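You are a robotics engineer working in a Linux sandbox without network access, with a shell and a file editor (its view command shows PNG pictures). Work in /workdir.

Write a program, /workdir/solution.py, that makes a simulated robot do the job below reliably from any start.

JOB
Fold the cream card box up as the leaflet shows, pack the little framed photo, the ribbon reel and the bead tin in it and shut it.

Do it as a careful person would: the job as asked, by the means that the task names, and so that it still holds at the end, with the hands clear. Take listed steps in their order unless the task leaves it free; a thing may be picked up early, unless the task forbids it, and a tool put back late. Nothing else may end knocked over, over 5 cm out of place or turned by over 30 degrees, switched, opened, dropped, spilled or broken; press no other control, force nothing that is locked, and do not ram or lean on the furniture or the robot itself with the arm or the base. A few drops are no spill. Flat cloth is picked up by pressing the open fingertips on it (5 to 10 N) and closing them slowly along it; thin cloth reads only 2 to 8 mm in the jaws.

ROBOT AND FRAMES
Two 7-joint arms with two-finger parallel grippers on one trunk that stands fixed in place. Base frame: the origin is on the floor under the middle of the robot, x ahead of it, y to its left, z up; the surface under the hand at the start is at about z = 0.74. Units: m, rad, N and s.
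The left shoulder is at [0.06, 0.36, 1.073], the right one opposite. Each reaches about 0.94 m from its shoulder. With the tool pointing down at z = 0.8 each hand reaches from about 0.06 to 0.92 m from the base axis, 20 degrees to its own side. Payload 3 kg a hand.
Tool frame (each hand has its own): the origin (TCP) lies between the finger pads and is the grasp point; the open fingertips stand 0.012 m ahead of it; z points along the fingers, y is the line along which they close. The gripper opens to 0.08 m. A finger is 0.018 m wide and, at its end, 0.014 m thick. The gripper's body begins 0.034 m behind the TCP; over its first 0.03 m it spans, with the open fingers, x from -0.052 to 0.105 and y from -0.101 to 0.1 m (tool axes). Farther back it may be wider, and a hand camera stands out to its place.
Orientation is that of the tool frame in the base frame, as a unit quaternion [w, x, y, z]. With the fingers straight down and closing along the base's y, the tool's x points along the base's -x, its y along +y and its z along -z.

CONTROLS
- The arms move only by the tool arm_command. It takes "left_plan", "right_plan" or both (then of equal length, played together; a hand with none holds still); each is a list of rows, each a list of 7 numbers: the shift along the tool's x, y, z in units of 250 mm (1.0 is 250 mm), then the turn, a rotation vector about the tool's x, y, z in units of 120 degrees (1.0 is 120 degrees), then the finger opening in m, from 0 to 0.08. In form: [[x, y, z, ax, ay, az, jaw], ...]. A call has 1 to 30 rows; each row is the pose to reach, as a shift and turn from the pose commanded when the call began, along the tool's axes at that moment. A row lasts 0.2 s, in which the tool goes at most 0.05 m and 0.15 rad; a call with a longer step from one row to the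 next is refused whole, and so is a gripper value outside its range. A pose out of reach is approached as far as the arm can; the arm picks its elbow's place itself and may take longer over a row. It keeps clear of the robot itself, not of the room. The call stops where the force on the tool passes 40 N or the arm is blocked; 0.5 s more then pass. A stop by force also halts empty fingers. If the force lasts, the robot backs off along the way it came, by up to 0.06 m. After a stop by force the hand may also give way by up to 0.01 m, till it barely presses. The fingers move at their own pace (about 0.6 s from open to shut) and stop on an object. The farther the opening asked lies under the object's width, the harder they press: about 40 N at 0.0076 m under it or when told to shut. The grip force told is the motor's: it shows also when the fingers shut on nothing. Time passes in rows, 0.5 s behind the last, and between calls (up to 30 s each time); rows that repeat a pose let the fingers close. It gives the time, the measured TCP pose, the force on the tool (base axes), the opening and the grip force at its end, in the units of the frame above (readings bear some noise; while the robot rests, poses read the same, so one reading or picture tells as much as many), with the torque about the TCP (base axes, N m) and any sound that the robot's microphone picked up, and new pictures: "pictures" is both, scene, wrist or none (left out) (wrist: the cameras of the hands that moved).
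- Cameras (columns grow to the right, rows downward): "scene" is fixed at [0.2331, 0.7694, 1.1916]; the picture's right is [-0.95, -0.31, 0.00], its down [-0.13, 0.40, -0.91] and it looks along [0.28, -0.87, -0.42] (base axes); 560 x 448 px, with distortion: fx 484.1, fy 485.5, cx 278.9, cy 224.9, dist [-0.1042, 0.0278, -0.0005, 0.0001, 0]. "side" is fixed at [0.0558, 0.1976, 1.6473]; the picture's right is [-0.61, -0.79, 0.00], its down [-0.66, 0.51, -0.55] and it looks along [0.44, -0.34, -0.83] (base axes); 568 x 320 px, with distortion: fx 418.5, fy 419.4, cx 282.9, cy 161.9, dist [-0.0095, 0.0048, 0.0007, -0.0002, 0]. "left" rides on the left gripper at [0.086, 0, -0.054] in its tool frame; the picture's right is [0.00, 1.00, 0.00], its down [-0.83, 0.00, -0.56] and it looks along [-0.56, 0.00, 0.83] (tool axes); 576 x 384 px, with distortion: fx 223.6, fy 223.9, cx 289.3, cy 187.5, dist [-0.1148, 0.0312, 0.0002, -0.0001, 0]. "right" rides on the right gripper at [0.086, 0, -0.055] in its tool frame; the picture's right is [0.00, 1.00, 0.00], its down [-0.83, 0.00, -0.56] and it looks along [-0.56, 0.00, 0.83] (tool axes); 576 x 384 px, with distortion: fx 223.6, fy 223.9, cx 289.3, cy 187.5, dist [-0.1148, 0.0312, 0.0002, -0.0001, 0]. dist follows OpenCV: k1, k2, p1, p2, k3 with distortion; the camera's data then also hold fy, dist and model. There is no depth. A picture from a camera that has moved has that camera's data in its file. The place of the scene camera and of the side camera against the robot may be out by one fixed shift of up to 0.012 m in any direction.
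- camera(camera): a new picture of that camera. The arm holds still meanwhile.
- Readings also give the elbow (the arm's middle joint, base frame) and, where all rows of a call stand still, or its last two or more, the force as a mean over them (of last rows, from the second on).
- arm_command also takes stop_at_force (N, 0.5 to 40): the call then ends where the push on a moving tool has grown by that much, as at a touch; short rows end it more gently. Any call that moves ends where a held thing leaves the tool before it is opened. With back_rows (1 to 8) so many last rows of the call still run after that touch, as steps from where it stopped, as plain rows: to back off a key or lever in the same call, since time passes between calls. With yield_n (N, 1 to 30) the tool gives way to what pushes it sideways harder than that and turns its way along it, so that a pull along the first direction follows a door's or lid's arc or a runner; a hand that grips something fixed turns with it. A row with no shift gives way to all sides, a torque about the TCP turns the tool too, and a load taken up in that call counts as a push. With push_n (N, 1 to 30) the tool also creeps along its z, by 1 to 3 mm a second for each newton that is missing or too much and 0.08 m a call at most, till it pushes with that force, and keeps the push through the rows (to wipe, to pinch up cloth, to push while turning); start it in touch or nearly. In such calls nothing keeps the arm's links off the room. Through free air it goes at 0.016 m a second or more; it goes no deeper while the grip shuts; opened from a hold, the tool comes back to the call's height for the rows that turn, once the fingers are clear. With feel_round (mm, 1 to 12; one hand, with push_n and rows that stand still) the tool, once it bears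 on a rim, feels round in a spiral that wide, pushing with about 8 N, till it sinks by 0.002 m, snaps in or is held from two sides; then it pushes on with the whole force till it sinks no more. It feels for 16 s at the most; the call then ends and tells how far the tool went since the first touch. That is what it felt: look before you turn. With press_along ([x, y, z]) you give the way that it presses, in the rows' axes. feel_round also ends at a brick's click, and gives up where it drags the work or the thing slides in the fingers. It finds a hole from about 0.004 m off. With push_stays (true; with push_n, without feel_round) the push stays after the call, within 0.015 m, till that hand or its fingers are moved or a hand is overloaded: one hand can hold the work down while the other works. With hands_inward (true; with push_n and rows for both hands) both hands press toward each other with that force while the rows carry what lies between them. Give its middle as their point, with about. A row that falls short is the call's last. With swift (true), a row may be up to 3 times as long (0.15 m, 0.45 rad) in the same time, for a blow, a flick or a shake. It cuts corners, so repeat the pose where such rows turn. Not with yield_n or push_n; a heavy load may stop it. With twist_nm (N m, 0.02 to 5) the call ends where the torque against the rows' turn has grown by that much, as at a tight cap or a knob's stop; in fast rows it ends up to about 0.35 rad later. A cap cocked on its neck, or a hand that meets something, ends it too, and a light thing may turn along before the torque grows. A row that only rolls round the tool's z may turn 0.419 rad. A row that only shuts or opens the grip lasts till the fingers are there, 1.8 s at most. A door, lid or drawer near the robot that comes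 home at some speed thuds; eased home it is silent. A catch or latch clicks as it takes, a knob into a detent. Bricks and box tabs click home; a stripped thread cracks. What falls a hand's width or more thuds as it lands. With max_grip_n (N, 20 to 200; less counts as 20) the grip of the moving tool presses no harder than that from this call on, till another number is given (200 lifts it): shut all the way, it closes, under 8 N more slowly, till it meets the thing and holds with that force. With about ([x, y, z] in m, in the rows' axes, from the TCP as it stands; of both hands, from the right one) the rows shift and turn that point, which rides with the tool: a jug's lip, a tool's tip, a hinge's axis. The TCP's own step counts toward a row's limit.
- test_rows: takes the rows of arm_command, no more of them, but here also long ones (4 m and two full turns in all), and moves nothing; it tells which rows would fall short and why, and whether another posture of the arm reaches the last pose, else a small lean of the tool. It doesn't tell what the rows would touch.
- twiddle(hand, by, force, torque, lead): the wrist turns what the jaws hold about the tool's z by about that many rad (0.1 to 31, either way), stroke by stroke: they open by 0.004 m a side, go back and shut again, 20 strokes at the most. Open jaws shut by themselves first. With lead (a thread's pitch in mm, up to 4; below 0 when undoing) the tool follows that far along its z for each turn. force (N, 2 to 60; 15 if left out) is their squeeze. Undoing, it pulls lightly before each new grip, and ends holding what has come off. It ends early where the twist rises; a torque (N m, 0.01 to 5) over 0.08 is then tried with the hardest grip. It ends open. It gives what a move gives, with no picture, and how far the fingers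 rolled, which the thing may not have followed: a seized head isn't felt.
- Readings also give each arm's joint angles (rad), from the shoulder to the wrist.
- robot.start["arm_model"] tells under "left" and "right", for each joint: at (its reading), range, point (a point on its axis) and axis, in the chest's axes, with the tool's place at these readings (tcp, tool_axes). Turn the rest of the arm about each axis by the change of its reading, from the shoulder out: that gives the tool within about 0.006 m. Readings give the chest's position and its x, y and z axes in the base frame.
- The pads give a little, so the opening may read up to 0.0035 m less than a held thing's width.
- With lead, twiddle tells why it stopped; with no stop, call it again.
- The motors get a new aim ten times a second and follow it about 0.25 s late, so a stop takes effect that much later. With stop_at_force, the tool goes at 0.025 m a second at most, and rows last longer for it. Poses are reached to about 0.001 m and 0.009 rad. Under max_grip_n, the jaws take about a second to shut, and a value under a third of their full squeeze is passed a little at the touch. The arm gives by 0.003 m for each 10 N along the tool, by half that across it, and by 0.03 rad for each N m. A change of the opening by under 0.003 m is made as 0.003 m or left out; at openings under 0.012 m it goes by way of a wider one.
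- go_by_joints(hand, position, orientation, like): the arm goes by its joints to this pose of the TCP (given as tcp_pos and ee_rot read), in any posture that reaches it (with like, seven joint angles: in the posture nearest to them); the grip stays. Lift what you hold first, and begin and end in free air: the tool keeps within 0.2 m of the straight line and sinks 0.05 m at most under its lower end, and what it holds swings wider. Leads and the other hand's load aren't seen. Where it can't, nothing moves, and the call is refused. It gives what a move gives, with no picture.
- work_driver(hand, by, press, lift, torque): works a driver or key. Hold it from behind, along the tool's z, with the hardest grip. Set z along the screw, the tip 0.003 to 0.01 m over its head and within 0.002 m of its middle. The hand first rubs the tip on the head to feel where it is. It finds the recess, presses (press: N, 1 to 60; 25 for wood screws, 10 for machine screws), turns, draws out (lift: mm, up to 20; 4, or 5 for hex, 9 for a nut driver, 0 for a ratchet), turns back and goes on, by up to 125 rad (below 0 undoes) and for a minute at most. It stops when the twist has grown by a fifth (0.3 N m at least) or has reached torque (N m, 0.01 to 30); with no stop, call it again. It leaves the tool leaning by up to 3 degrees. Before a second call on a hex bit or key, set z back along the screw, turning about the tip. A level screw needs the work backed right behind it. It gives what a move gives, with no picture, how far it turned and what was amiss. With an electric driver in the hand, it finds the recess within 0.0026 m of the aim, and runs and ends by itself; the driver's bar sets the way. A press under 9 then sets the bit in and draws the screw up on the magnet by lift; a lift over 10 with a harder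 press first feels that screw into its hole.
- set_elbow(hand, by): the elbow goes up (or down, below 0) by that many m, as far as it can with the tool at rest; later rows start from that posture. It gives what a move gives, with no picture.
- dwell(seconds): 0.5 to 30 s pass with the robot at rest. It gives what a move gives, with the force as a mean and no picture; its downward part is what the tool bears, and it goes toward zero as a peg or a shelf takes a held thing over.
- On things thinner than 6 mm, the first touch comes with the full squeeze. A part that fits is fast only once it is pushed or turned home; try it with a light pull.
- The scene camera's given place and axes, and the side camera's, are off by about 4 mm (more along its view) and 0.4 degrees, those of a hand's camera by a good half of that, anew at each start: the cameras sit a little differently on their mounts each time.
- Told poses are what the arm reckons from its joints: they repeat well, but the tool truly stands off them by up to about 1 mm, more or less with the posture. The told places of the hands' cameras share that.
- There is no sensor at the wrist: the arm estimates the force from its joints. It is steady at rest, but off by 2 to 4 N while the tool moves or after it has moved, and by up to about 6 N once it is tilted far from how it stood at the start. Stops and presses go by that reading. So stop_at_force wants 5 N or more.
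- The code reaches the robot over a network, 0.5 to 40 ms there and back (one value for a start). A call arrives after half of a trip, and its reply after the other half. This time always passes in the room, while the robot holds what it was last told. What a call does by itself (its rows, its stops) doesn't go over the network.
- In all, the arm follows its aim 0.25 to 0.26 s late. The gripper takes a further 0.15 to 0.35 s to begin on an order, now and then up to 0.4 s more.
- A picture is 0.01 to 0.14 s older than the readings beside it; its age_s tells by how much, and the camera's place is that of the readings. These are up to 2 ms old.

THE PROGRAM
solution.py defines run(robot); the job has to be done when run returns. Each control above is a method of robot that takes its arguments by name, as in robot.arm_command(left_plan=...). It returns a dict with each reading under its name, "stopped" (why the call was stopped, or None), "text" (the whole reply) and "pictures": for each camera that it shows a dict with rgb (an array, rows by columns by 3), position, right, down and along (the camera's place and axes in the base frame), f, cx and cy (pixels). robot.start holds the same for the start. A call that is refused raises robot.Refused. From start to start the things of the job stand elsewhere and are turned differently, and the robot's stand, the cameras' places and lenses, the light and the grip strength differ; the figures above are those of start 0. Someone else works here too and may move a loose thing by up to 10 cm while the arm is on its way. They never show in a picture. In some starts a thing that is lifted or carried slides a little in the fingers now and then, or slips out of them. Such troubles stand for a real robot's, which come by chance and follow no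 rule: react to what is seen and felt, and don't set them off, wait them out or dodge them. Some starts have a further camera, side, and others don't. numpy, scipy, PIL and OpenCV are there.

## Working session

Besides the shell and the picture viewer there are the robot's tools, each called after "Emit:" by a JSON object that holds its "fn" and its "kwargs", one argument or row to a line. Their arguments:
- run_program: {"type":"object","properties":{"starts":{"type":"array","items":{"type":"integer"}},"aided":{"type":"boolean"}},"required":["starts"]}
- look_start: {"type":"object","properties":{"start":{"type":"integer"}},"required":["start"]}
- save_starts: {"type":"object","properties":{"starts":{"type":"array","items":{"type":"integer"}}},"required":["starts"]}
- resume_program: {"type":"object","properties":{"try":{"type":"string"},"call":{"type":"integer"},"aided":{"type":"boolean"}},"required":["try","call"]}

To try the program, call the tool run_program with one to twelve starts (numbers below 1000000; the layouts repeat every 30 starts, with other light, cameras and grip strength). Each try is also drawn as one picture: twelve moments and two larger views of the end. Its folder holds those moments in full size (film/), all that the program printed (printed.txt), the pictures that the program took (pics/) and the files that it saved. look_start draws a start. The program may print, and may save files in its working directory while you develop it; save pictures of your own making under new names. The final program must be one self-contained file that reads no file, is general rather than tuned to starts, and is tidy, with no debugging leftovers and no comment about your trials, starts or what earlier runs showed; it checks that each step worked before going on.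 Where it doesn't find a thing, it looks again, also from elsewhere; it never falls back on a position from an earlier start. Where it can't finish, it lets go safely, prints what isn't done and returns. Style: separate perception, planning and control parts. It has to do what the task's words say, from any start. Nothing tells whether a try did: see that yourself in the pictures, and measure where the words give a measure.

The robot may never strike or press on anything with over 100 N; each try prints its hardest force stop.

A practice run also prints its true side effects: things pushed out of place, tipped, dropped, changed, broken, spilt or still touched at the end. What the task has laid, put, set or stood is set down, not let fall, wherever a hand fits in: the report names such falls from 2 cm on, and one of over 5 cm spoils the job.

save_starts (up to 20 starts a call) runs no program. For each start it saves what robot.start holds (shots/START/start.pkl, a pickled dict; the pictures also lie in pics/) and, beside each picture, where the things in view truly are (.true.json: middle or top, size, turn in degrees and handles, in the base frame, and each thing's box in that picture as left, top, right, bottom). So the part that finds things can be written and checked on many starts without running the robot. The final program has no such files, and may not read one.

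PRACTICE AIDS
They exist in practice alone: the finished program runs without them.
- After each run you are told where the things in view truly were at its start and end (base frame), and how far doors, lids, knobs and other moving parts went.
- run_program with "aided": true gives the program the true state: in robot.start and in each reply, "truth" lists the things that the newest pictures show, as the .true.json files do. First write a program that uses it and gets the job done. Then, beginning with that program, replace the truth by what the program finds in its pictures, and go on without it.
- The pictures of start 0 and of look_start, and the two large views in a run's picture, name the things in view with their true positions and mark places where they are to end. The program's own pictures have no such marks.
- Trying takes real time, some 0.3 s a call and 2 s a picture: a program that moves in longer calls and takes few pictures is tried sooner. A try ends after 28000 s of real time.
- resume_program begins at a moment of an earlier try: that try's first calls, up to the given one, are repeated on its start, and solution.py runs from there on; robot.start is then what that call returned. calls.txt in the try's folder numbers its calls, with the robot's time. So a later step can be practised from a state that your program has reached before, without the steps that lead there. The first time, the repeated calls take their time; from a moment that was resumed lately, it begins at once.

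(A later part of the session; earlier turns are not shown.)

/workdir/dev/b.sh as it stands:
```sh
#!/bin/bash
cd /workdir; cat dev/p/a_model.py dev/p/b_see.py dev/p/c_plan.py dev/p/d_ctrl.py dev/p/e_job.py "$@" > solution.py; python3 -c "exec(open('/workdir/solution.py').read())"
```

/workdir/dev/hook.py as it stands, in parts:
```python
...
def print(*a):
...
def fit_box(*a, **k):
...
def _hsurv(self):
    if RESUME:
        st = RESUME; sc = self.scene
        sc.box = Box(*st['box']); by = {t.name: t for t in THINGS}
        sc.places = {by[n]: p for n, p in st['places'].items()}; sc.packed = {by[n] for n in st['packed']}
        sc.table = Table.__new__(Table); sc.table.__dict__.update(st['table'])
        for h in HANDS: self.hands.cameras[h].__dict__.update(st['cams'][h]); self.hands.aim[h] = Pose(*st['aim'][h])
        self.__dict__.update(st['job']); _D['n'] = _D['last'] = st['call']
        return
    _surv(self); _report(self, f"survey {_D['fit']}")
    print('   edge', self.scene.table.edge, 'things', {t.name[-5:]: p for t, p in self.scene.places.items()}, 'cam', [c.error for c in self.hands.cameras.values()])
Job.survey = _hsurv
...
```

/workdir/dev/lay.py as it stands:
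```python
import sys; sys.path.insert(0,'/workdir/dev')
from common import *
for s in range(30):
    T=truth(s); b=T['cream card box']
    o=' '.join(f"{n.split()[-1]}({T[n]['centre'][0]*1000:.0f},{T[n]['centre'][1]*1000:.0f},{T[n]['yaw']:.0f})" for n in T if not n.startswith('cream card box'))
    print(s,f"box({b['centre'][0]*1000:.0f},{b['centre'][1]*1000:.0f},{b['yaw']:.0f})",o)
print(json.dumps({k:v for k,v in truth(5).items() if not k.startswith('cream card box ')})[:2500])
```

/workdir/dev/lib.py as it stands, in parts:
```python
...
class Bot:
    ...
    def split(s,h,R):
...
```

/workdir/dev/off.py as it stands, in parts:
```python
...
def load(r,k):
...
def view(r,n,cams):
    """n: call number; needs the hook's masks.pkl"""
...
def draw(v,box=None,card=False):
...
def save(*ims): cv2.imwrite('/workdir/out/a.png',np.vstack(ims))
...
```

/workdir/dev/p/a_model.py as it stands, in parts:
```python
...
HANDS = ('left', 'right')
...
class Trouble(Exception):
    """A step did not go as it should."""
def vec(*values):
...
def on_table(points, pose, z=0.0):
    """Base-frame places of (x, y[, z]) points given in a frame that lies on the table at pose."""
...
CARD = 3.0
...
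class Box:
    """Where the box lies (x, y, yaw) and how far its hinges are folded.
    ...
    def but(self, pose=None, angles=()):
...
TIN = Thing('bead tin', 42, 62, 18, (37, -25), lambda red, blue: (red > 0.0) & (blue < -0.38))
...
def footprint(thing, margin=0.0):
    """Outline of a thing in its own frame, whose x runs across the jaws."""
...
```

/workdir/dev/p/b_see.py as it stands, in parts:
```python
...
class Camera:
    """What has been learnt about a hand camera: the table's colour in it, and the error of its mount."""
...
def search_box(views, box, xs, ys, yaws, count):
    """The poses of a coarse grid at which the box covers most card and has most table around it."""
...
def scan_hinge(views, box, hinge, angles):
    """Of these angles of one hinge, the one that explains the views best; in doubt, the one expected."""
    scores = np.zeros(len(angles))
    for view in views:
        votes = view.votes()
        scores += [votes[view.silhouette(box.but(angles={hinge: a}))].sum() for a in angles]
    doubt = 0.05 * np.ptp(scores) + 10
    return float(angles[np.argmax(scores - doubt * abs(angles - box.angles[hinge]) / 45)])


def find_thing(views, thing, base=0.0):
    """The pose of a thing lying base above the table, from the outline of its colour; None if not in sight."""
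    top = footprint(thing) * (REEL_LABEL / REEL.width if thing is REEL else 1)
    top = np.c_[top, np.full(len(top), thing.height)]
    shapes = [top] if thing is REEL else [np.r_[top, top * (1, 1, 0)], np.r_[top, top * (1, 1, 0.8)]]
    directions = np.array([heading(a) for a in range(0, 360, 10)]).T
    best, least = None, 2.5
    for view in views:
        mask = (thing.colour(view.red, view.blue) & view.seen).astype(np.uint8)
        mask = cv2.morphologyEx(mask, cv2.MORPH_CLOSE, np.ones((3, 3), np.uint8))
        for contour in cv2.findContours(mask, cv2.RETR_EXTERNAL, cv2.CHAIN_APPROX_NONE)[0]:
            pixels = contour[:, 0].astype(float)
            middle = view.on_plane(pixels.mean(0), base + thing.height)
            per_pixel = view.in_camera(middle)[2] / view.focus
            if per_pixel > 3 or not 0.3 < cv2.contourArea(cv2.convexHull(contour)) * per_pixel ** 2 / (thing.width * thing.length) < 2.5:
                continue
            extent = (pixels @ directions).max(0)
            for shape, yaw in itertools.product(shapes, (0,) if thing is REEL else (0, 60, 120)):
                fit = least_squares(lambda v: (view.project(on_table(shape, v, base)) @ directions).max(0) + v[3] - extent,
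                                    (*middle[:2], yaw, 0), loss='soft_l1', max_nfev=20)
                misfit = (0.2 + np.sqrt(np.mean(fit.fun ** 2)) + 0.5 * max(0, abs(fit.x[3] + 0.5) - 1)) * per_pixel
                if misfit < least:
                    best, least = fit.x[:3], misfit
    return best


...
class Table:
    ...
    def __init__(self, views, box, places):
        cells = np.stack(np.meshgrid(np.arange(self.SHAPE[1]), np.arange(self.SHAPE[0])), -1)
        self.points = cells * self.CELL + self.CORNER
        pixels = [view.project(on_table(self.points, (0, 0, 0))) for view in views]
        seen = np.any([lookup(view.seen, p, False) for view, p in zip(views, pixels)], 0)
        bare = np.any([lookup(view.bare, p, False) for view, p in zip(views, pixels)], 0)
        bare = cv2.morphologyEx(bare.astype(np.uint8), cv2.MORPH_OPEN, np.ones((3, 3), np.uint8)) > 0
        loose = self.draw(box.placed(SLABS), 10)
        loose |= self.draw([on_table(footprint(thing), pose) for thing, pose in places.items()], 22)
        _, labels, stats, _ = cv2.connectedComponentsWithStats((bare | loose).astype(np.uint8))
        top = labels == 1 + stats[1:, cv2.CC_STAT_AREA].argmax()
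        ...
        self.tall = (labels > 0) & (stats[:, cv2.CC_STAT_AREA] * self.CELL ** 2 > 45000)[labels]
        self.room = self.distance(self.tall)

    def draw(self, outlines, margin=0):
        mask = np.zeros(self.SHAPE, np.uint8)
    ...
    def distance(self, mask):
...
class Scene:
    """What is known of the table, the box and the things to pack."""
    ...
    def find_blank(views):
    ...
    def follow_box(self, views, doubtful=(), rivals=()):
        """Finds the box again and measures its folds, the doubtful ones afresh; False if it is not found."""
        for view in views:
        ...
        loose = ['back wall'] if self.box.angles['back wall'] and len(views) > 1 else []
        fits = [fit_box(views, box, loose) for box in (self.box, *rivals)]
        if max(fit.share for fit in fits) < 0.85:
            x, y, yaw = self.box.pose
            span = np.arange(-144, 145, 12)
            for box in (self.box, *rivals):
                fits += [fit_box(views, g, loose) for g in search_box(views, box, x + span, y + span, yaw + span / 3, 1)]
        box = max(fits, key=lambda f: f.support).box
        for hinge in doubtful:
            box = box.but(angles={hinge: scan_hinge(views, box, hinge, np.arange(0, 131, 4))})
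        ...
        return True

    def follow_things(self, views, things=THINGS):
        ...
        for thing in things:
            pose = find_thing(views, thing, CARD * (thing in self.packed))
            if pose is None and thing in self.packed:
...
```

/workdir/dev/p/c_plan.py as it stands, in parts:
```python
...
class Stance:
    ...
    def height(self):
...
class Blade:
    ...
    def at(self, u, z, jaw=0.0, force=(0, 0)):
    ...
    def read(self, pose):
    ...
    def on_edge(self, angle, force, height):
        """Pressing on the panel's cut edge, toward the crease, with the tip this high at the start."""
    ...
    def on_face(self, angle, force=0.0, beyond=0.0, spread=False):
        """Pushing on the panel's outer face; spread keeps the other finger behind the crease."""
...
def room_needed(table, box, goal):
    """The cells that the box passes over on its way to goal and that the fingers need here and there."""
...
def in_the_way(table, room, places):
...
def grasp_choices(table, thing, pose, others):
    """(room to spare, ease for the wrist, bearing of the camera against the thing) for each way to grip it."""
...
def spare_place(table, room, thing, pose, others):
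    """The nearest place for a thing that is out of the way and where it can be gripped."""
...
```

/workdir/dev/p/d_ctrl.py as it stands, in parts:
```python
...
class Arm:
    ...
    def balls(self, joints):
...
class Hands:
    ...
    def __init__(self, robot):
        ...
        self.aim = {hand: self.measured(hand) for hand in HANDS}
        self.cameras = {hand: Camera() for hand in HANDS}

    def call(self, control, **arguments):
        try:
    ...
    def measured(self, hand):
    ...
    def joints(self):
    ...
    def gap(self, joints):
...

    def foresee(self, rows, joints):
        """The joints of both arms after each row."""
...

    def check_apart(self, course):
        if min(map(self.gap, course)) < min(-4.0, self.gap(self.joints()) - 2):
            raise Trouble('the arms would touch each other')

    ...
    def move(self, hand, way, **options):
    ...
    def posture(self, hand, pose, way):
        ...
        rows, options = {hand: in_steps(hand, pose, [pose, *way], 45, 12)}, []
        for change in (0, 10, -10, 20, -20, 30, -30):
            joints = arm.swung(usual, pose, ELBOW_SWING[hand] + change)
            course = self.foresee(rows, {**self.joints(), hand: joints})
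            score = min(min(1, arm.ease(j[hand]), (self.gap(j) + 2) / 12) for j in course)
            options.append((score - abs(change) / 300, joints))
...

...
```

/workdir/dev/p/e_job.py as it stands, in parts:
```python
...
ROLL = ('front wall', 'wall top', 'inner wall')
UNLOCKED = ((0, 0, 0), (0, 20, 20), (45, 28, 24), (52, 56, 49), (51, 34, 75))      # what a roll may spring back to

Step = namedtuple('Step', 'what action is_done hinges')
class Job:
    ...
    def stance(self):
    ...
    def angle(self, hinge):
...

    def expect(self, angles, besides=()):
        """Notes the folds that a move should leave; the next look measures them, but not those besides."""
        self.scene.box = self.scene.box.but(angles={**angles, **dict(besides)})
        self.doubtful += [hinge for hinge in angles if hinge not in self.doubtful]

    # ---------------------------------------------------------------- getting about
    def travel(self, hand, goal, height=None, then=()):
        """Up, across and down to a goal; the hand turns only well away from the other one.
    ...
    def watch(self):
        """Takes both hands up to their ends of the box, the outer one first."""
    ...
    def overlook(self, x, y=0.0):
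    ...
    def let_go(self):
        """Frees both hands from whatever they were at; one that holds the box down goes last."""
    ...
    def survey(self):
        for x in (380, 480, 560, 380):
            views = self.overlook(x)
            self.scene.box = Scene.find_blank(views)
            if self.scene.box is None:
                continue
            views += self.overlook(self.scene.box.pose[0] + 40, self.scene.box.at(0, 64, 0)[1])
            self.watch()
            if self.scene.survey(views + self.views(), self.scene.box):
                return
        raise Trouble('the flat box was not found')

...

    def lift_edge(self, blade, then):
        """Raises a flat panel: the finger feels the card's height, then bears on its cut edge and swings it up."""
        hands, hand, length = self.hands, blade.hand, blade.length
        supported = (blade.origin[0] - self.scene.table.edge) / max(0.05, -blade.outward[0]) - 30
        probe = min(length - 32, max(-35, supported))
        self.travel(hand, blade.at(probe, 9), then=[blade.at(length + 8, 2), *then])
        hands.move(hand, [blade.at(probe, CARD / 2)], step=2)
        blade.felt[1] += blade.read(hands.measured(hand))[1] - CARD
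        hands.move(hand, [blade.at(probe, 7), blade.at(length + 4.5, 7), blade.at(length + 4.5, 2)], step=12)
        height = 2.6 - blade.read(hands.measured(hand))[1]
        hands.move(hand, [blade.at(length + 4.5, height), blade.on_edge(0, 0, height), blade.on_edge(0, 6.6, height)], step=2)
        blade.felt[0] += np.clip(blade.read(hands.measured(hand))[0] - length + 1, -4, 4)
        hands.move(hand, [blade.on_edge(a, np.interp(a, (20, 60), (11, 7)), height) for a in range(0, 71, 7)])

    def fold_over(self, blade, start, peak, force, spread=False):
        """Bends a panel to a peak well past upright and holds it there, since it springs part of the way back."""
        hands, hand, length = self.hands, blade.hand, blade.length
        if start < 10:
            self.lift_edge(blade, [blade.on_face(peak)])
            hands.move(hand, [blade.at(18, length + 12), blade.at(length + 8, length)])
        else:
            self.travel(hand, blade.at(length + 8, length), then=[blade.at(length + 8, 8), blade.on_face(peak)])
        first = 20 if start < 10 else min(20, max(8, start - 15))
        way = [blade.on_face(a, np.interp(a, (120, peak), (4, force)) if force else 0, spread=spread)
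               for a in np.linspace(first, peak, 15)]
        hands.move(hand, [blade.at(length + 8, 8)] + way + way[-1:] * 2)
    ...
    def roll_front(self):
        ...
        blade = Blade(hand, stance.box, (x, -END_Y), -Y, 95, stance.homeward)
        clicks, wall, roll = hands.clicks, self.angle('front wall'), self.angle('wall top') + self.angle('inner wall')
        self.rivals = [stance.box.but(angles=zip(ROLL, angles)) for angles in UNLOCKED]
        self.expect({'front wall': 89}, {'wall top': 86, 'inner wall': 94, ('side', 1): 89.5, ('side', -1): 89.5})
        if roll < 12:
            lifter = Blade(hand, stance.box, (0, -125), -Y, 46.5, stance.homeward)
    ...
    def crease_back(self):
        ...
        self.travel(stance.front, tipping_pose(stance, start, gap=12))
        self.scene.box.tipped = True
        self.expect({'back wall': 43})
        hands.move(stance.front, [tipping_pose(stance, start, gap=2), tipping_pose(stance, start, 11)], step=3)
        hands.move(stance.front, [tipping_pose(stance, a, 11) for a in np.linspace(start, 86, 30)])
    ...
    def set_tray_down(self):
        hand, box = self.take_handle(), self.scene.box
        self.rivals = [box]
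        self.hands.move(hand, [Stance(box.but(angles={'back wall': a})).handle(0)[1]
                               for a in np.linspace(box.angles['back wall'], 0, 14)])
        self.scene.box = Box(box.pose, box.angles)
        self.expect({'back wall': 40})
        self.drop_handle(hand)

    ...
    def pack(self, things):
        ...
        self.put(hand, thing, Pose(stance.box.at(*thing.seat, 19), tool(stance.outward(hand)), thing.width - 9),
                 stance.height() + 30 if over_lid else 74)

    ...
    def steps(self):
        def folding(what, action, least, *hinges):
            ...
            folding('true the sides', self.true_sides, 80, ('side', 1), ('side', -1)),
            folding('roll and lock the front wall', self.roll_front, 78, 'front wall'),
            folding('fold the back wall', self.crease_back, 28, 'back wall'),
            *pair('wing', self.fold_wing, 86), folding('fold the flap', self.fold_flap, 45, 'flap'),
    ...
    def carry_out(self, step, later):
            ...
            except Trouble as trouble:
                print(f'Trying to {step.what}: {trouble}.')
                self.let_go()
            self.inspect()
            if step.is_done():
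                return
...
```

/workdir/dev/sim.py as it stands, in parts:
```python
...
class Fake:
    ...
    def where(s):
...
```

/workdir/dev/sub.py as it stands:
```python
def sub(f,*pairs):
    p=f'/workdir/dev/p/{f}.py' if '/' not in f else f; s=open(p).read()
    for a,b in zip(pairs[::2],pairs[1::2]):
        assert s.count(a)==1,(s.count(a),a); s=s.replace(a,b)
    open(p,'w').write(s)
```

View /workdir/out/a.png

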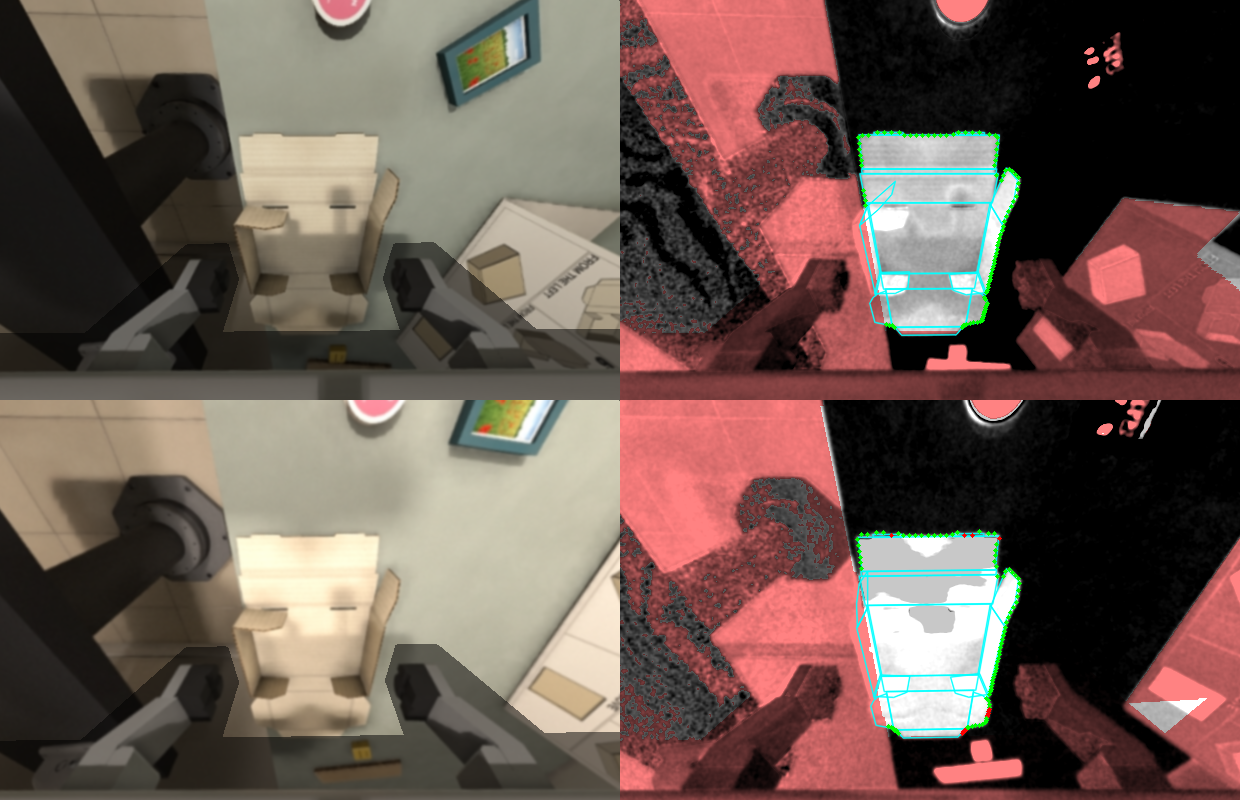

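```bash
cd /workdir; sed -n 74,97p runs/071_start38/calls.txt | tr '\n' ';'; python3 - <<'EOF'
exec(open('/workdir/dev/off.py').read())
r='071_start38'; sc,cams,st=load(r,3)
print(sc.places, sc.box.pose)
for n in (79,83,101,105,123,127):
    v=view(r,n,cams); print(n, v.position.round(), find_thing([v],TIN))
for n in (74,96,118,140,162):
    v=view(r,n,cams); print(n, find_thing([v],TIN))
t=sc.table
pose=vec(580,-288,-6); loose={k:p for k,p in sc.places.items()}; loose[TIN]=pose
room=room_needed(t,sc.box,sc.box.pose); print(in_the_way(t,room,loose), spare_place(t,room,TIN,pose,{k:p for k,p in loose.items() if k is not TIN}), grasp_choices(t,TIN,pose,{}))
im=np.dstack([t.top*90+room*60,t.top*90+t.draw([on_table(footprint(TIN),pose)])*160,t.top*90+t.taken*120+t.tall*100]).astype(np.uint8)
im=cv2.resize(im.transpose(1,0,2)[::-1,::-1],(620,400),interpolation=0)
save(np.hstack([draw(view(r,83,cams)),im]))
EOF
```

```text
74 133.8 s camera;75 137.3 s go_by_joints;76 138.4 s arm_command;77 140.1 s go_by_joints;78 141.4 s arm_command;79 141.4 s camera;80 142.7 s arm_command;81 143.4 s arm_command;82 144.7 s arm_command;83 144.7 s camera;84 147.2 s arm_command;85 149.1 s arm_command;86 150.8 s arm_command;87 151.7 s arm_command;88 153.7 s arm_command;89 155.0 s arm_command;90 155.7 s arm_command;91 157.3 s go_by_joints;92 158.4 s arm_command;93 160.2 s go_by_joints;94 161.3 s arm_command;95 161.3 s camera;96 161.4 s camera;97 164.2 s go_by_joints;{Thing(name='little framed photo', width=54, length=74, height=17, seat=(-30, -15), colour=<function <lambda> at 0x7f731444a0c0>): array([588.4, 341.4,  86.8]), Thing(name='ribbon reel', width=50, length=50, height=18, seat=(24, 35), colour=<function <lambda> at 0x7f731444aa20>): array([444.8, 343.4,   0.1]), Thing(name='bead tin', width=42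, length=62, height=18, seat=(37, -25), colour=<function <lambda> at 0x7f731444aac0>): array([ 578.1, -269. ,    2.3])} [447.8  20.5 181.5]
79 [ 580. -324.  919.] [ 581.4 -288.4   -5.9]
83 [ 575. -364.  920.] [ 580.8 -288.7   -4.9]
101 [ 581. -325.  919.] [ 581.7 -288.3   -5.5]
105 [ 576. -363.  919.] [ 580.8 -288.6   -4.1]
123 [ 578. -319.  919.] [ 581.3 -288.    -4.2]
127 [ 577. -362.  920.] [ 580.6 -288.7   -3.9]
74 None
96 None
118 None
140 None
162 None
[] [ 588. -288.   -6.] [(np.float32(25.5752), np.float64(0.848), 270)]
```

View /workdir/out/a.png

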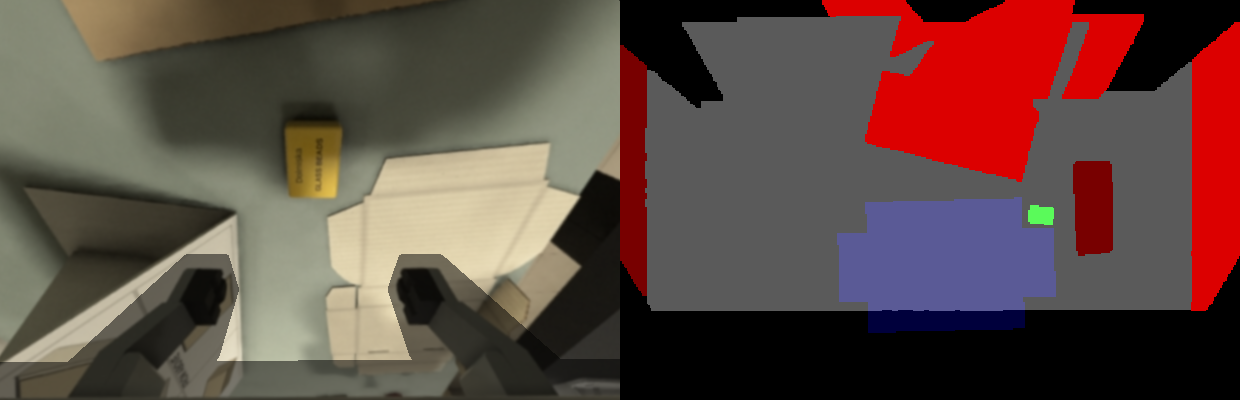

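```bash
cd /workdir; cat dev/sim.py | cut -c1-220; cat dev/simall.sh; python3 dev/lay.py | cut -c1-170
```

```text
"""kinematics-only stand-in: joint limits and arm gaps for all layouts"""
import sys,pickle,re; sys.path.insert(0,'/workdir/dev')
from common import truth
src=''.join(open(f'/workdir/dev/p/{n}.py').read() for n in 'a_model b_see c_plan d_ctrl e_job'.split())
src=re.sub(r"raise Trouble\('(the fingertips do not hold|the fingers missed|the inner wall did not|the arms would).*","pass",src)
src=re.sub(r"raise Trouble\(f'the \{thing.name\} slipped.*","pass",src)
src=src.replace("abs(self.hands.grip(hand, thing.width - 9) - thing.width) < 4","self.hands.grip(hand, thing.width - 9)")
exec(src)
np.set_printoptions(precision=2,suppress=True,linewidth=200)
MAPS=pickle.load(open('/workdir/out/maps.pkl','rb'))
class Fake:
    class Refused(Exception): pass
    def __init__(s,d):
        s.start=d; s.arms={h:Arm(d['arm_model'][h],d['chest position'],d['chest axes']) for h in HANDS}
        s.q={h:np.array(d[h+'_joint angles']) for h in HANDS}; s.w={h:.08 for h in HANDS}; s.t=0; s.rng=np.array(d['arm_model']['left']['range']); s.reset()
    def reset(s): s.gap=(999,); s.lim=(9,); s.qs={h:[] for h in HANDS}; s.rate=(0,); s.low=999
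    def pose(s,h): return s.arms[h].linearised(s.q[h])[:2]
    def reply(s):
        r={'text':'','stopped':None,'clock':s.t}
        for h in HANDS:
            p,R=s.pose(h); x,y,z,w=Rotation.from_matrix(R).as_quat()
            r.update({h+'_tcp_pos':p/1000,h+'_ee_rot':[w,x,y,z],h+'_width':s.w[h],h+'_contact_force':[0,0,0],h+'_joint angles':s.q[h]})
        return r
    def where(s):
        import traceback; return '/'.join(f'{f.name}' for f in traceback.extract_stack() if f.name not in('move','move_both','call','arm_command','note','where','<module>','<lambda>','run','one','carry_out','co','travel'
    def note(s):
        L,R=(s.arms[h].balls(s.q[h]) for h in HANDS); d=np.linalg.norm(L[:,None]-R,axis=2)-s.arms['left'].radii[:,None]-s.arms['right'].radii
        if d.min()<s.gap[0]: s.gap=(round(d.min()),s.where(),*map(int,np.unravel_index(d.argmin(),d.shape)))
        for h in HANDS:
            m=np.minimum(s.q[h]-s.rng[:,0],s.rng[:,1]-s.q[h]); s.qs[h].append(np.r_[s.q[h],s.arms[h].swing(s.q[h])])
            if m.min()<s.lim[0]: s.lim=(round(float(m.min()),2),h,int(m.argmin())+1,s.where())
    def arm_command(s,left_plan=None,right_plan=None,**k):
        P={h:(s.pose(h),p) for h,p in (('left',left_plan),('right',right_plan)) if p}
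        for i in range(len(left_plan or right_plan)):
            for h,((p,R),rows) in P.items():
                r=np.array(rows[i]); q=s.arms[h].follow(s.q[h],Pose(p+R@r[:3]*250,R@Rotation.from_rotvec(np.radians(r[3:6]*120)).as_matrix(),0))
                prev=np.array(rows[i-1]) if i else np.zeros(7)
                assert np.linalg.norm(r[:3]-prev[:3])*250<=50.01,('step',s.where())
                assert (Rotation.from_rotvec(np.radians(prev[3:6]*120)).inv()*Rotation.from_rotvec(np.radians(r[3:6]*120))).magnitude()<=.1501,('turn',s.where())
                if abs(q-s.q[h]).max()>s.rate[0]: s.rate=(round(float(abs(q-s.q[h]).max()),2),h,s.where())
                s.q[h]=q; s.w[h]=r[6]
            s.t+=.2; s.note()
        s.t+=.5; return s.reply()
    def dwell(s,seconds): s.t+=seconds; return s.reply()
    def go_by_joints(s,hand,position,orientation,like):
        q0=s.q[hand]
        for t in np.linspace(0,1,8): s.q[hand]=q0+(np.array(like)-q0)*t; s.note()
        s.t+=2; s.swings=getattr(s,'swings',0)+1; return s.reply()
def one(n,verbose=0,fix=None):
    d=pickle.load(open(f'/workdir/shots/{n}/start.pkl','rb')); rb=Fake(d); job=Job(rb); sc=job.scene
    td,pose,pl=MAPS[n]; tab=Table.__new__(Table); tab.__dict__.update(td); tab.room=tab.distance(tab.tall); W={t:pl[t.name] for t in THINGS}
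    if fix is not None:
        pose=vec(*fix); tab.edge=pose[0]-150; Job.make_room=lambda s,f:0; Job.pack=lambda s,t:s.scene.packed.add(t)
    Hands.view=lambda s,h:None
    Scene.find_blank=staticmethod(lambda v:Box(pose))
    def sv(s,views,box): s.box=box; s.table=tab; s.places=dict(W); return True
    Scene.survey=sv; Scene.follow_box=lambda *a,**k:True
    def ft(s,views):
        for t in THINGS:
            if t in s.places: W[t]=s.places[t]
            elif t in s.packed: W[t]=vec(*s.box.at(*t.seat,0)[:2],s.box.pose[2])
        s.places.update(W); return set(THINGS)
    Scene.follow_things=ft; globals()['find_thing']=lambda v,t,b=0:W[t].copy()
    out=[]
    def co(s,what,*a):
        rb.reset(); CO(s,what,*a)
        bad=[f'GAP{rb.gap}']*(rb.gap[0]<GAP)+[f'LIM{rb.lim}']*(rb.lim[0]<.1)+[f'RATE{rb.rate}']*(rb.rate[0]>.6)
        if verbose or bad: out.append(f'   {what.what}: '+' '.join(bad))
        if verbose:
            for h in HANDS: out.append(f'       {h} {np.min(rb.qs[h],0)} {np.max(rb.qs[h],0)}')
    log=[]
    Job.slide_box=lambda s,g:(log.append(tuple(g[:2].astype(int).tolist())),SB(s,g)); Job.set_aside=lambda s,t,r:(log.append(t.name[-4:]),SA(s,t,r))
    Job.carry_out=co; job.run()
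    print(n,pose.round(),'->',*log,'edge',tab.edge,'t',round(rb.t)); print('\n'.join(out)) if out else 0
CO=Job.carry_out; SB=Job.slide_box; SA=Job.set_aside; GAP=5
if __name__=='__main__':
    a=[x for x in sys.argv[1:] if x!='v']
    if a and ',' in a[0]:
        for x in a: one(5,'v' in sys.argv,eval(x))
        sys.exit()
    for n in (map(int,a) if a else range(30)): one(n,'v' in sys.argv)
cd /workdir; export OMP_NUM_THREADS=1 OPENBLAS_NUM_THREADS=1
(python3 dev/sim.py $1 > /tmp/a.txt 2>&1 & python3 dev/sim.py $2 > /tmp/b.txt 2>&1; wait); cat /tmp/a.txt /tmp/b.txt | grep -v "^The box" | cut -c1-170 | head -100
0 box(522,-85,4) photo(601,257,-106) reel(454,310,-71) tin(514,-339,-103)
1 box(676,89,173) photo(755,330,-103) reel(641,355,-68) tin(670,-274,-80)
2 box(609,-3,153) photo(708,222,-86) reel(562,257,-70) tin(600,-403,-76)
3 box(627,125,175) photo(738,387,-107) reel(592,349,-89) tin(646,-232,-72)
4 box(609,97,167) photo(737,325,-92) reel(577,332,-89) tin(612,-283,-105)
5 box(512,-13,-177) photo(645,230,-71) reel(509,235,-103) tin(553,-365,-85)
6 box(535,-15,177) photo(599,239,-127) reel(501,258,-103) tin(530,-399,-87)
7 box(496,51,-169) photo(597,273,-109) reel(396,273,-64) tin(478,-349,-82) leaflet(748,-115,-84)
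8 box(543,101,168) photo(593,353,-87) reel(447,344,-88) tin(542,-287,-97) leaflet(806,-60,-105)
9 box(620,25,179) photo(667,307,-74) reel(530,287,-102) tin(608,-348,-75)
10 box(600,47,-166) photo(678,302,-98) reel(523,307,-113) tin(595,-333,-113)
11 box(474,35,-170) photo(576,297,-83) reel(399,306,-79) tin(478,-336,-67) leaflet(803,-64,-77)
12 box(610,67,-158) photo(718,311,-87) reel(566,340,-103) tin(649,-274,-71)
13 box(673,26,8) photo(779,359,-108) reel(600,403,-95) tin(669,-225,-77) base(641,-364,75)
14 box(722,93,143) photo(769,367,-88) reel(640,305,-92) tin(665,-295,-57)
15 box(602,-87,2) photo(738,277,-82) reel(590,284,-97) tin(634,-335,-109)
16 box(616,28,-160) photo(708,255,-109) reel(590,292,-67) tin(638,-343,-100)
17 box(509,38,-170) photo(580,319,-68) reel(437,266,-73) tin(463,-336,-78)
18 box(517,70,-158) photo(604,315,-101) reel(486,345,-109) tin(542,-277,-123)
19 box(620,-137,-26) photo(702,270,-70) reel(604,203,-104) tin(617,-391,-75) base(689,-524,104)
20 box(517,86,176) photo(622,358,-110) reel(463,337,-101) tin(560,-270,-74)
21 box(633,129,-169) photo(744,376,-105) reel(565,366,-121) tin(660,-257,-79)
22 box(618,-20,-141) photo(707,216,-107) reel(588,208,-70) tin(602,-366,-85)
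23 box(581,71,-179) photo(641,312,-57) reel(498,357,-94) tin(554,-293,-89) leaflet(813,-71,-97)
24 box(641,36,154) photo(730,315,-93) reel(585,292,-80) tin(612,-324,-71)
25 box(712,19,-167) photo(789,295,-106) reel(661,241,-60) tin(693,-351,-86) base(661,-485,74)
26 box(716,87,-172) photo(741,344,-96) reel(625,359,-87) tin(705,-290,-76) base(719,-435,110)
27 box(471,-179,-18) photo(597,177,-64) reel(480,178,-83) tin(553,-449,-67)
28 box(567,0,-173) photo(612,251,-79) reel(484,223,-106) tin(511,-396,-103) leaflet(855,-116,-102)
29 box(565,-57,-178) photo(652,184,-81) reel(543,192,-81) tin(596,-421,-76)
{"cream card box": {"name": "cream card box", "centre": [0.512, -0.013, 0.741], "size": [0.173, 0.153, 0.003], "yaw": -177.0, "tilt": 0, "foot_top_z": [0.74, 0.743], "box
```

```bash
cd /workdir; cat > /tmp/e.py <<'EOF'
exec(open('/workdir/dev/sub.py').read())
sub('b_see','''        self.room = self.distance(self.tall)
''','''        self.room = self.distance(self.tall)
        self.right_end = float(self.points[self.top & (self.points[..., 0] < self.edge + 250), 1].min())
''','doubt = 0.05 * np.ptp(scores) + 10','doubt = 0.05 * np.ptp(scores) + 35',
'''def find_thing(views, thing, base=0.0):
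    """The pose of a thing lying base above the table, from the outline of its colour; None if not in sight."""''',
'''def find_thing(views, thing, base=0.0, known=None):
    """The pose of a thing lying base above the table, from the outline of its colour; None if not in sight.

    A distant glimpse only confirms the known pose, unless it is plainly elsewhere."""''',
'''                    best, least = fit.x[:3], misfit
''','''                    glimpse = known is not None and per_pixel > 1.4 and np.linalg.norm(fit.x[:2] - known[:2]) < 40
                    best, least = known if glimpse else fit.x[:3], misfit
''','pose = find_thing(views, thing, CARD * (thing in self.packed))','pose = find_thing(views, thing, CARD * (thing in self.packed), self.places.get(thing))',
'''        fits = [fit_box(views, box, loose) for box in (self.box, *rivals)]
        if max(fit.share for fit in fits) < 0.85:
            x, y, yaw = self.box.pose
            span = np.arange(-144, 145, 12)
            for box in (self.box, *rivals):
                fits += [fit_box(views, g, loose) for g in search_box(views, box, x + span, y + span, yaw + span / 3, 1)]
        box = max(fits, key=lambda f: f.support).box
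''','''        fits = [fit_box(views, box, loose) for box in (self.box, *rivals)]
        if max(fit.share for fit in fits) < 0.85:
            (x, y, yaw), span = self.box.pose, np.arange(-144, 145, 12)
            for k, box in enumerate((self.box, *rivals)):
                moved = fit_box(views, search_box(views, box, x + span, y + span, yaw + span / 3, 1)[0], loose)
                fits[k] = max(fits[k], moved, key=lambda fit: fit.support)
        box = max(fits, key=lambda fit: fit.support * (1.05 if fit is fits[0] else 1)).box
''','"""Finds the box again and measures its folds, the doubtful ones afresh; False if it is not found."""','"""Finds the box again, as expected or as one of the rivals, and measures the doubtful folds; False if it is not found."""')
sub('d_ctrl','''        self.cameras = {hand: Camera() for hand in HANDS}
''','''        self.cameras = {hand: Camera() for hand in HANDS}
        self.wall = -600.0                # how far to the right the room is known to be free
''','''    def foresee(self''','''    def clearance(self, joints):
        """The least gap between the arms, or between the right arm and the wall less a margin."""
        arm = self.arms['right']
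        return min(self.gap(joints), (arm.balls(joints['right'])[:, 1] - arm.radii).min() - self.wall - 12)

    def foresee(self''','''        if min(map(self.gap, course)) < min(-4.0, self.gap(self.joints()) - 2):
            raise Trouble('the arms would touch each other')''','''        if min(map(self.clearance, course)) < min(-4.0, self.clearance(self.joints()) - 2):
            raise Trouble('the arms would touch each other or the wall')''',
'(self.gap(j) + 2) / 12','(self.clearance(j) + 2) / 12','for change in (0, 10, -10, 20, -20, 30, -30):','for change in (0, 10, -10, 20, -20, 30, -30, -40, -50):')
sub('e_job','''    def expect(self, angles, besides=()):
        """Notes the folds that a move should leave; the next look measures them, but not those besides."""
        self.scene.box = self.scene.box.but(angles={**angles, **dict(besides)})
        self.doubtful += [hinge for hinge in angles if hinge not in self.doubtful]
''','''    def expect(self, angles, besides=(), tipped=None):
        """Notes the folds that a move should leave; the next look measures them, but not those besides."""
        before = self.scene.box
        self.scene.box = Box(before.pose, {**before.angles, **angles, **dict(besides)}, before.tipped if tipped is None else tipped)
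        self.doubtful, self.rivals = list(angles), [before]
''','''        for x in (380, 480, 560, 380):
            views = self.overlook(x)
            self.scene.box = Scene.find_blank(views)
            if self.scene.box is None:
                continue
            views += self.overlook(self.scene.box.pose[0] + 40, self.scene.box.at(0, 64, 0)[1])
            self.watch()
            if self.scene.survey(views + self.views(), self.scene.box):
                return
''','''        for x in (380, 480, 560, 420, 520):
            try:
                views = self.overlook(x)
                self.scene.box = Scene.find_blank(views)
                if self.scene.box is None:
                    continue
                views += self.overlook(self.scene.box.pose[0] + 40, self.scene.box.at(0, 64, 0)[1])
                self.watch()
                if self.scene.survey(views + self.views(), self.scene.box):
                    self.hands.wall = min(self.hands.wall, self.scene.table.right_end)
                    return
            except Trouble as trouble:
                print(f'Looking for the box: {trouble}.')
''','''    def lift_edge(self, blade, then):
        """Raises a flat panel: the finger feels the card's height, then bears on its cut edge and swings it up."""''',
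'''    def lift_edge(self, blade, then, flat=True):
        """Raises a panel: the finger feels the card's height, then bears on its cut edge and swings it up."""''',
'''        probe = min(length - 32, max(-35, supported))
''','''        probe, over = (min(length - 32, max(-35, supported)), 7) if flat else (-35, length + 8)
''','''[blade.at(probe, 7), blade.at(length + 4.5, 7), blade.at(length + 4.5, 2)], step=12)''','''[blade.at(probe, over), blade.at(length + 4.5, over), blade.at(length + 4.5, 2)], step=12)''',
'''        hands.move(hand, [blade.at(length + 4.5, height), blade.on_edge(0, 0, height), blade.on_edge(0, 6.6, height)], step=2)
        blade.felt[0] += np.clip(blade.read(hands.measured(hand))[0] - length + 1, -4, 4)
        hands.move(hand, [blade.on_edge(a, np.interp(a, (20, 60), (11, 7)), height) for a in range(0, 71, 7)])
''','''        hands.move(hand, [blade.at(length + 4.5, height), blade.on_edge(0, 0, height), blade.on_edge(0, 6.6, height)], step=2)
        blade.felt[0] += np.clip(blade.read(hands.measured(hand))[0] - length + 1, -4, 4) * flat
        hands.move(hand, [blade.on_edge(0, 11, height)], step=2)
        given = np.clip(length - 1 - blade.read(hands.measured(hand))[0], 0, 3) * flat
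        hands.move(hand, [blade.on_edge(a, np.interp(a, (20, 60), (11 + 2 * given, 7)), height) for a in (0, 3, *range(7, 71, 7))])
''','''        if start < 10:
            self.lift_edge(blade, [blade.on_face(peak)])
            hands.move(hand, [blade.at(18, length + 12), blade.at(length + 8, length)])
        else:
            self.travel(hand, blade.at(length + 8, length), then=[blade.at(length + 8, 8), blade.on_face(peak)])
        first = 20 if start < 10 else min(20, max(8, start - 15))
''','''        self.lift_edge(blade, [blade.on_face(peak)], flat=start < 3)
        hands.move(hand, [blade.at(18, length + 12), blade.at(length + 8, length)])
''','np.linspace(first, peak, 15)','np.linspace(20, peak, 15)',
'''        clicks, wall, roll = hands.clicks, self.angle('front wall'), self.angle('wall top') + self.angle('inner wall')
        self.rivals = [stance.box.but(angles=zip(ROLL, angles)) for angles in UNLOCKED]
        self.expect({'front wall': 89}, {'wall top': 86, 'inner wall': 94, ('side', 1): 89.5, ('side', -1): 89.5})
''','''        wall, roll = self.angle('front wall'), self.angle('wall top') + self.angle('inner wall')
        self.expect({'front wall': 89}, {'wall top': 85, 'inner wall': 95, ('side', 1): 89.5, ('side', -1): 89.5})
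        self.rivals += [stance.box.but(angles=zip(ROLL, angles)) for angles in UNLOCKED]
''','UNLOCKED = ((0, 0, 0), (0, 20, 20)','UNLOCKED = ((0, 20, 20)',
'''        self.scene.box.tipped = True
        self.expect({'back wall': 43})
''','''        self.expect({'back wall': 43}, tipped=True)
''','''        self.rivals = [box]
        self.hands.move(hand, [Stance''','''        self.expect({'back wall': 40}, tipped=False)
        self.hands.move(hand, [Stance''','''        self.scene.box = Box(box.pose, box.angles)
        self.expect({'back wall': 40})
''','','''            folding('roll and lock the front wall', self.roll_front, 78, 'front wall'),
''','''            Step('roll and lock the front wall', self.roll_front, lambda: self.angle('front wall') > 78 and self.hands.clicks,
                 ('front wall',)),
''','''                print(f'Trying to {step.what}: {trouble}.')
                self.let_go()
''','''                print(f'Trying to {step.what}: {trouble}.')
                self.scene.box, *self.rivals = *self.rivals, self.scene.box
                self.let_go()
''',"stance.height() + 30 if over_lid else 74","stance.height() + 30 if over_lid else 72")
sub('/workdir/dev/hook.py',"self.__dict__.update(st['job']);","self.__dict__.update(st['job']); t = sc.table; self.hands.wall = min(-600, t.points[t.top & (t.points[..., 0] < t.edge + 250), 1].min()); self.hands.clicks = 2 * (st['k'] > 8);",
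"print('   edge', self.scene.table.edge,","print('   edge', self.scene.table.edge, self.hands.wall,")
sub('/workdir/dev/sim.py',"MAPS=pickle.load(open('/workdir/out/maps.pkl','rb'))","""import glob
MAPS={}
for f in sorted(glob.glob('/workdir/runs/0[6-9]*/state1.pkl')+glob.glob('/workdir/runs/1*/state1.pkl')):
    st=pickle.load(open(f,'rb'))
    if len(st['places'])==3 and 'tall' in st['table']: MAPS[int(f.split('start')[1].split('/')[0])%30]=(st['table'],st['box'][0],st['places'])""",
"tab.room=tab.distance(tab.tall);","tab.room=tab.distance(tab.tall); tab.right_end=rb.wall=float(tab.points[tab.top&(tab.points[...,0]<tab.edge+250),1].min()); job.hands.clicks=2;",
"s.low=999","s.low=(999,)","        for h in HANDS:\n            m=np","        w=(R[:,1]-s.arms['right'].radii).min()-s.wall\n        if w<s.low[0]: s.low=(round(w),s.where())\n        for h in HANDS:\n            m=np",
"+[f'LIM{rb.lim}']","+[f'WALL{rb.low}']*(rb.low[0]<12)+[f'LIM{rb.lim}']","lambda v,t,b=0:","lambda v,t,b=0,k=0:","'edge',tab.edge,","'edge',tab.edge,rb.wall,",
"(map(int,a) if a else range(30))","(map(int,a) if a[0] not in 'eo' else sorted(MAPS)[a[0]=='o'::2])")
EOF
python3 /tmp/e.py; sh dev/b.sh dev/hook.py; time sh dev/simall.sh e o
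```

```text
0 [523. -86.   4.] -> hoto reel (482, -60)  tin (452, -120) edge 332.0 -732.0 t 849
   fold the flap: RATE(0.68, 'left', 'inspect/watch')
7 [496.  52. 190.] -> reel (380, 40) hoto reel (510, 100) (410, 60) edge 280.0 -720.0 t 877
   fold the near back ear: LIM(0.04, 'right', 7, 'fold_ear')
   fold the flap: RATE(0.68, 'right', 'inspect/watch')
9 [619.  25. 179.] ->  tin reel (490, 60) edge 380.0 -728.0 t 799
11 [473.  35. 190.] ->  tin (410, 60)  tin (410, -20) hoto (490, 60) edge 280.0 -728.0 t 875
   roll and lock the front wall: LIM(0.03, 'left', 7, 'roll_front/seat_tabs')
16 [616.  27. 200.] -> (558, 40) edge 428.0 -724.0 t 752
19 [ 619. -138.  334.] -> reel (560, -60) edge 430.0 -784.0 t 776
23 [580.  71. 181.] ->  tin (482, 60) (472, 100) edge 382.0 -684.0 t 803
26 [716.  87. 188.] -> (580, 60) edge 480.0 -676.0 t 754
28 [567.  -0. 187.] -> hoto reel (492, 60) edge 332.0 -776.0 t 798
5 [511. -13. 183.] ->  tin edge 332.0 -776.0 t 750
8 [543. 102. 169.] ->  tin (452, 20) reel (442, 140) edge 332.0 -676.0 t 827
   fold the near wing: RATE(0.73, 'right', 'inspect/watch')
10 [601.  46. 193.] -> (510, 60) edge 380.0 -728.0 t 754
14 [722.  92. 143.] -> reel  tin (594, 20) edge 484.0 -680.0 t 796
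17 [510.  37. 190.] -> reel (490, 60) (410, 60) edge 280.0 -728.0 t 802
   fold the flap: RATE(0.68, 'right', 'inspect/watch')
22 [618. -19. 218.] -> reel (562, 20) edge 432.0 -776.0 t 776
25 [711.  17. 192.] -> reel (590, 40) edge 480.0 -728.0 t 773
27 [ 470. -179.  342.] -> hoto reel (506, -100) edge 316.0 -800.0 t 799
real	2m57.613s
user	5m27.424s
sys	0m1.423s
```

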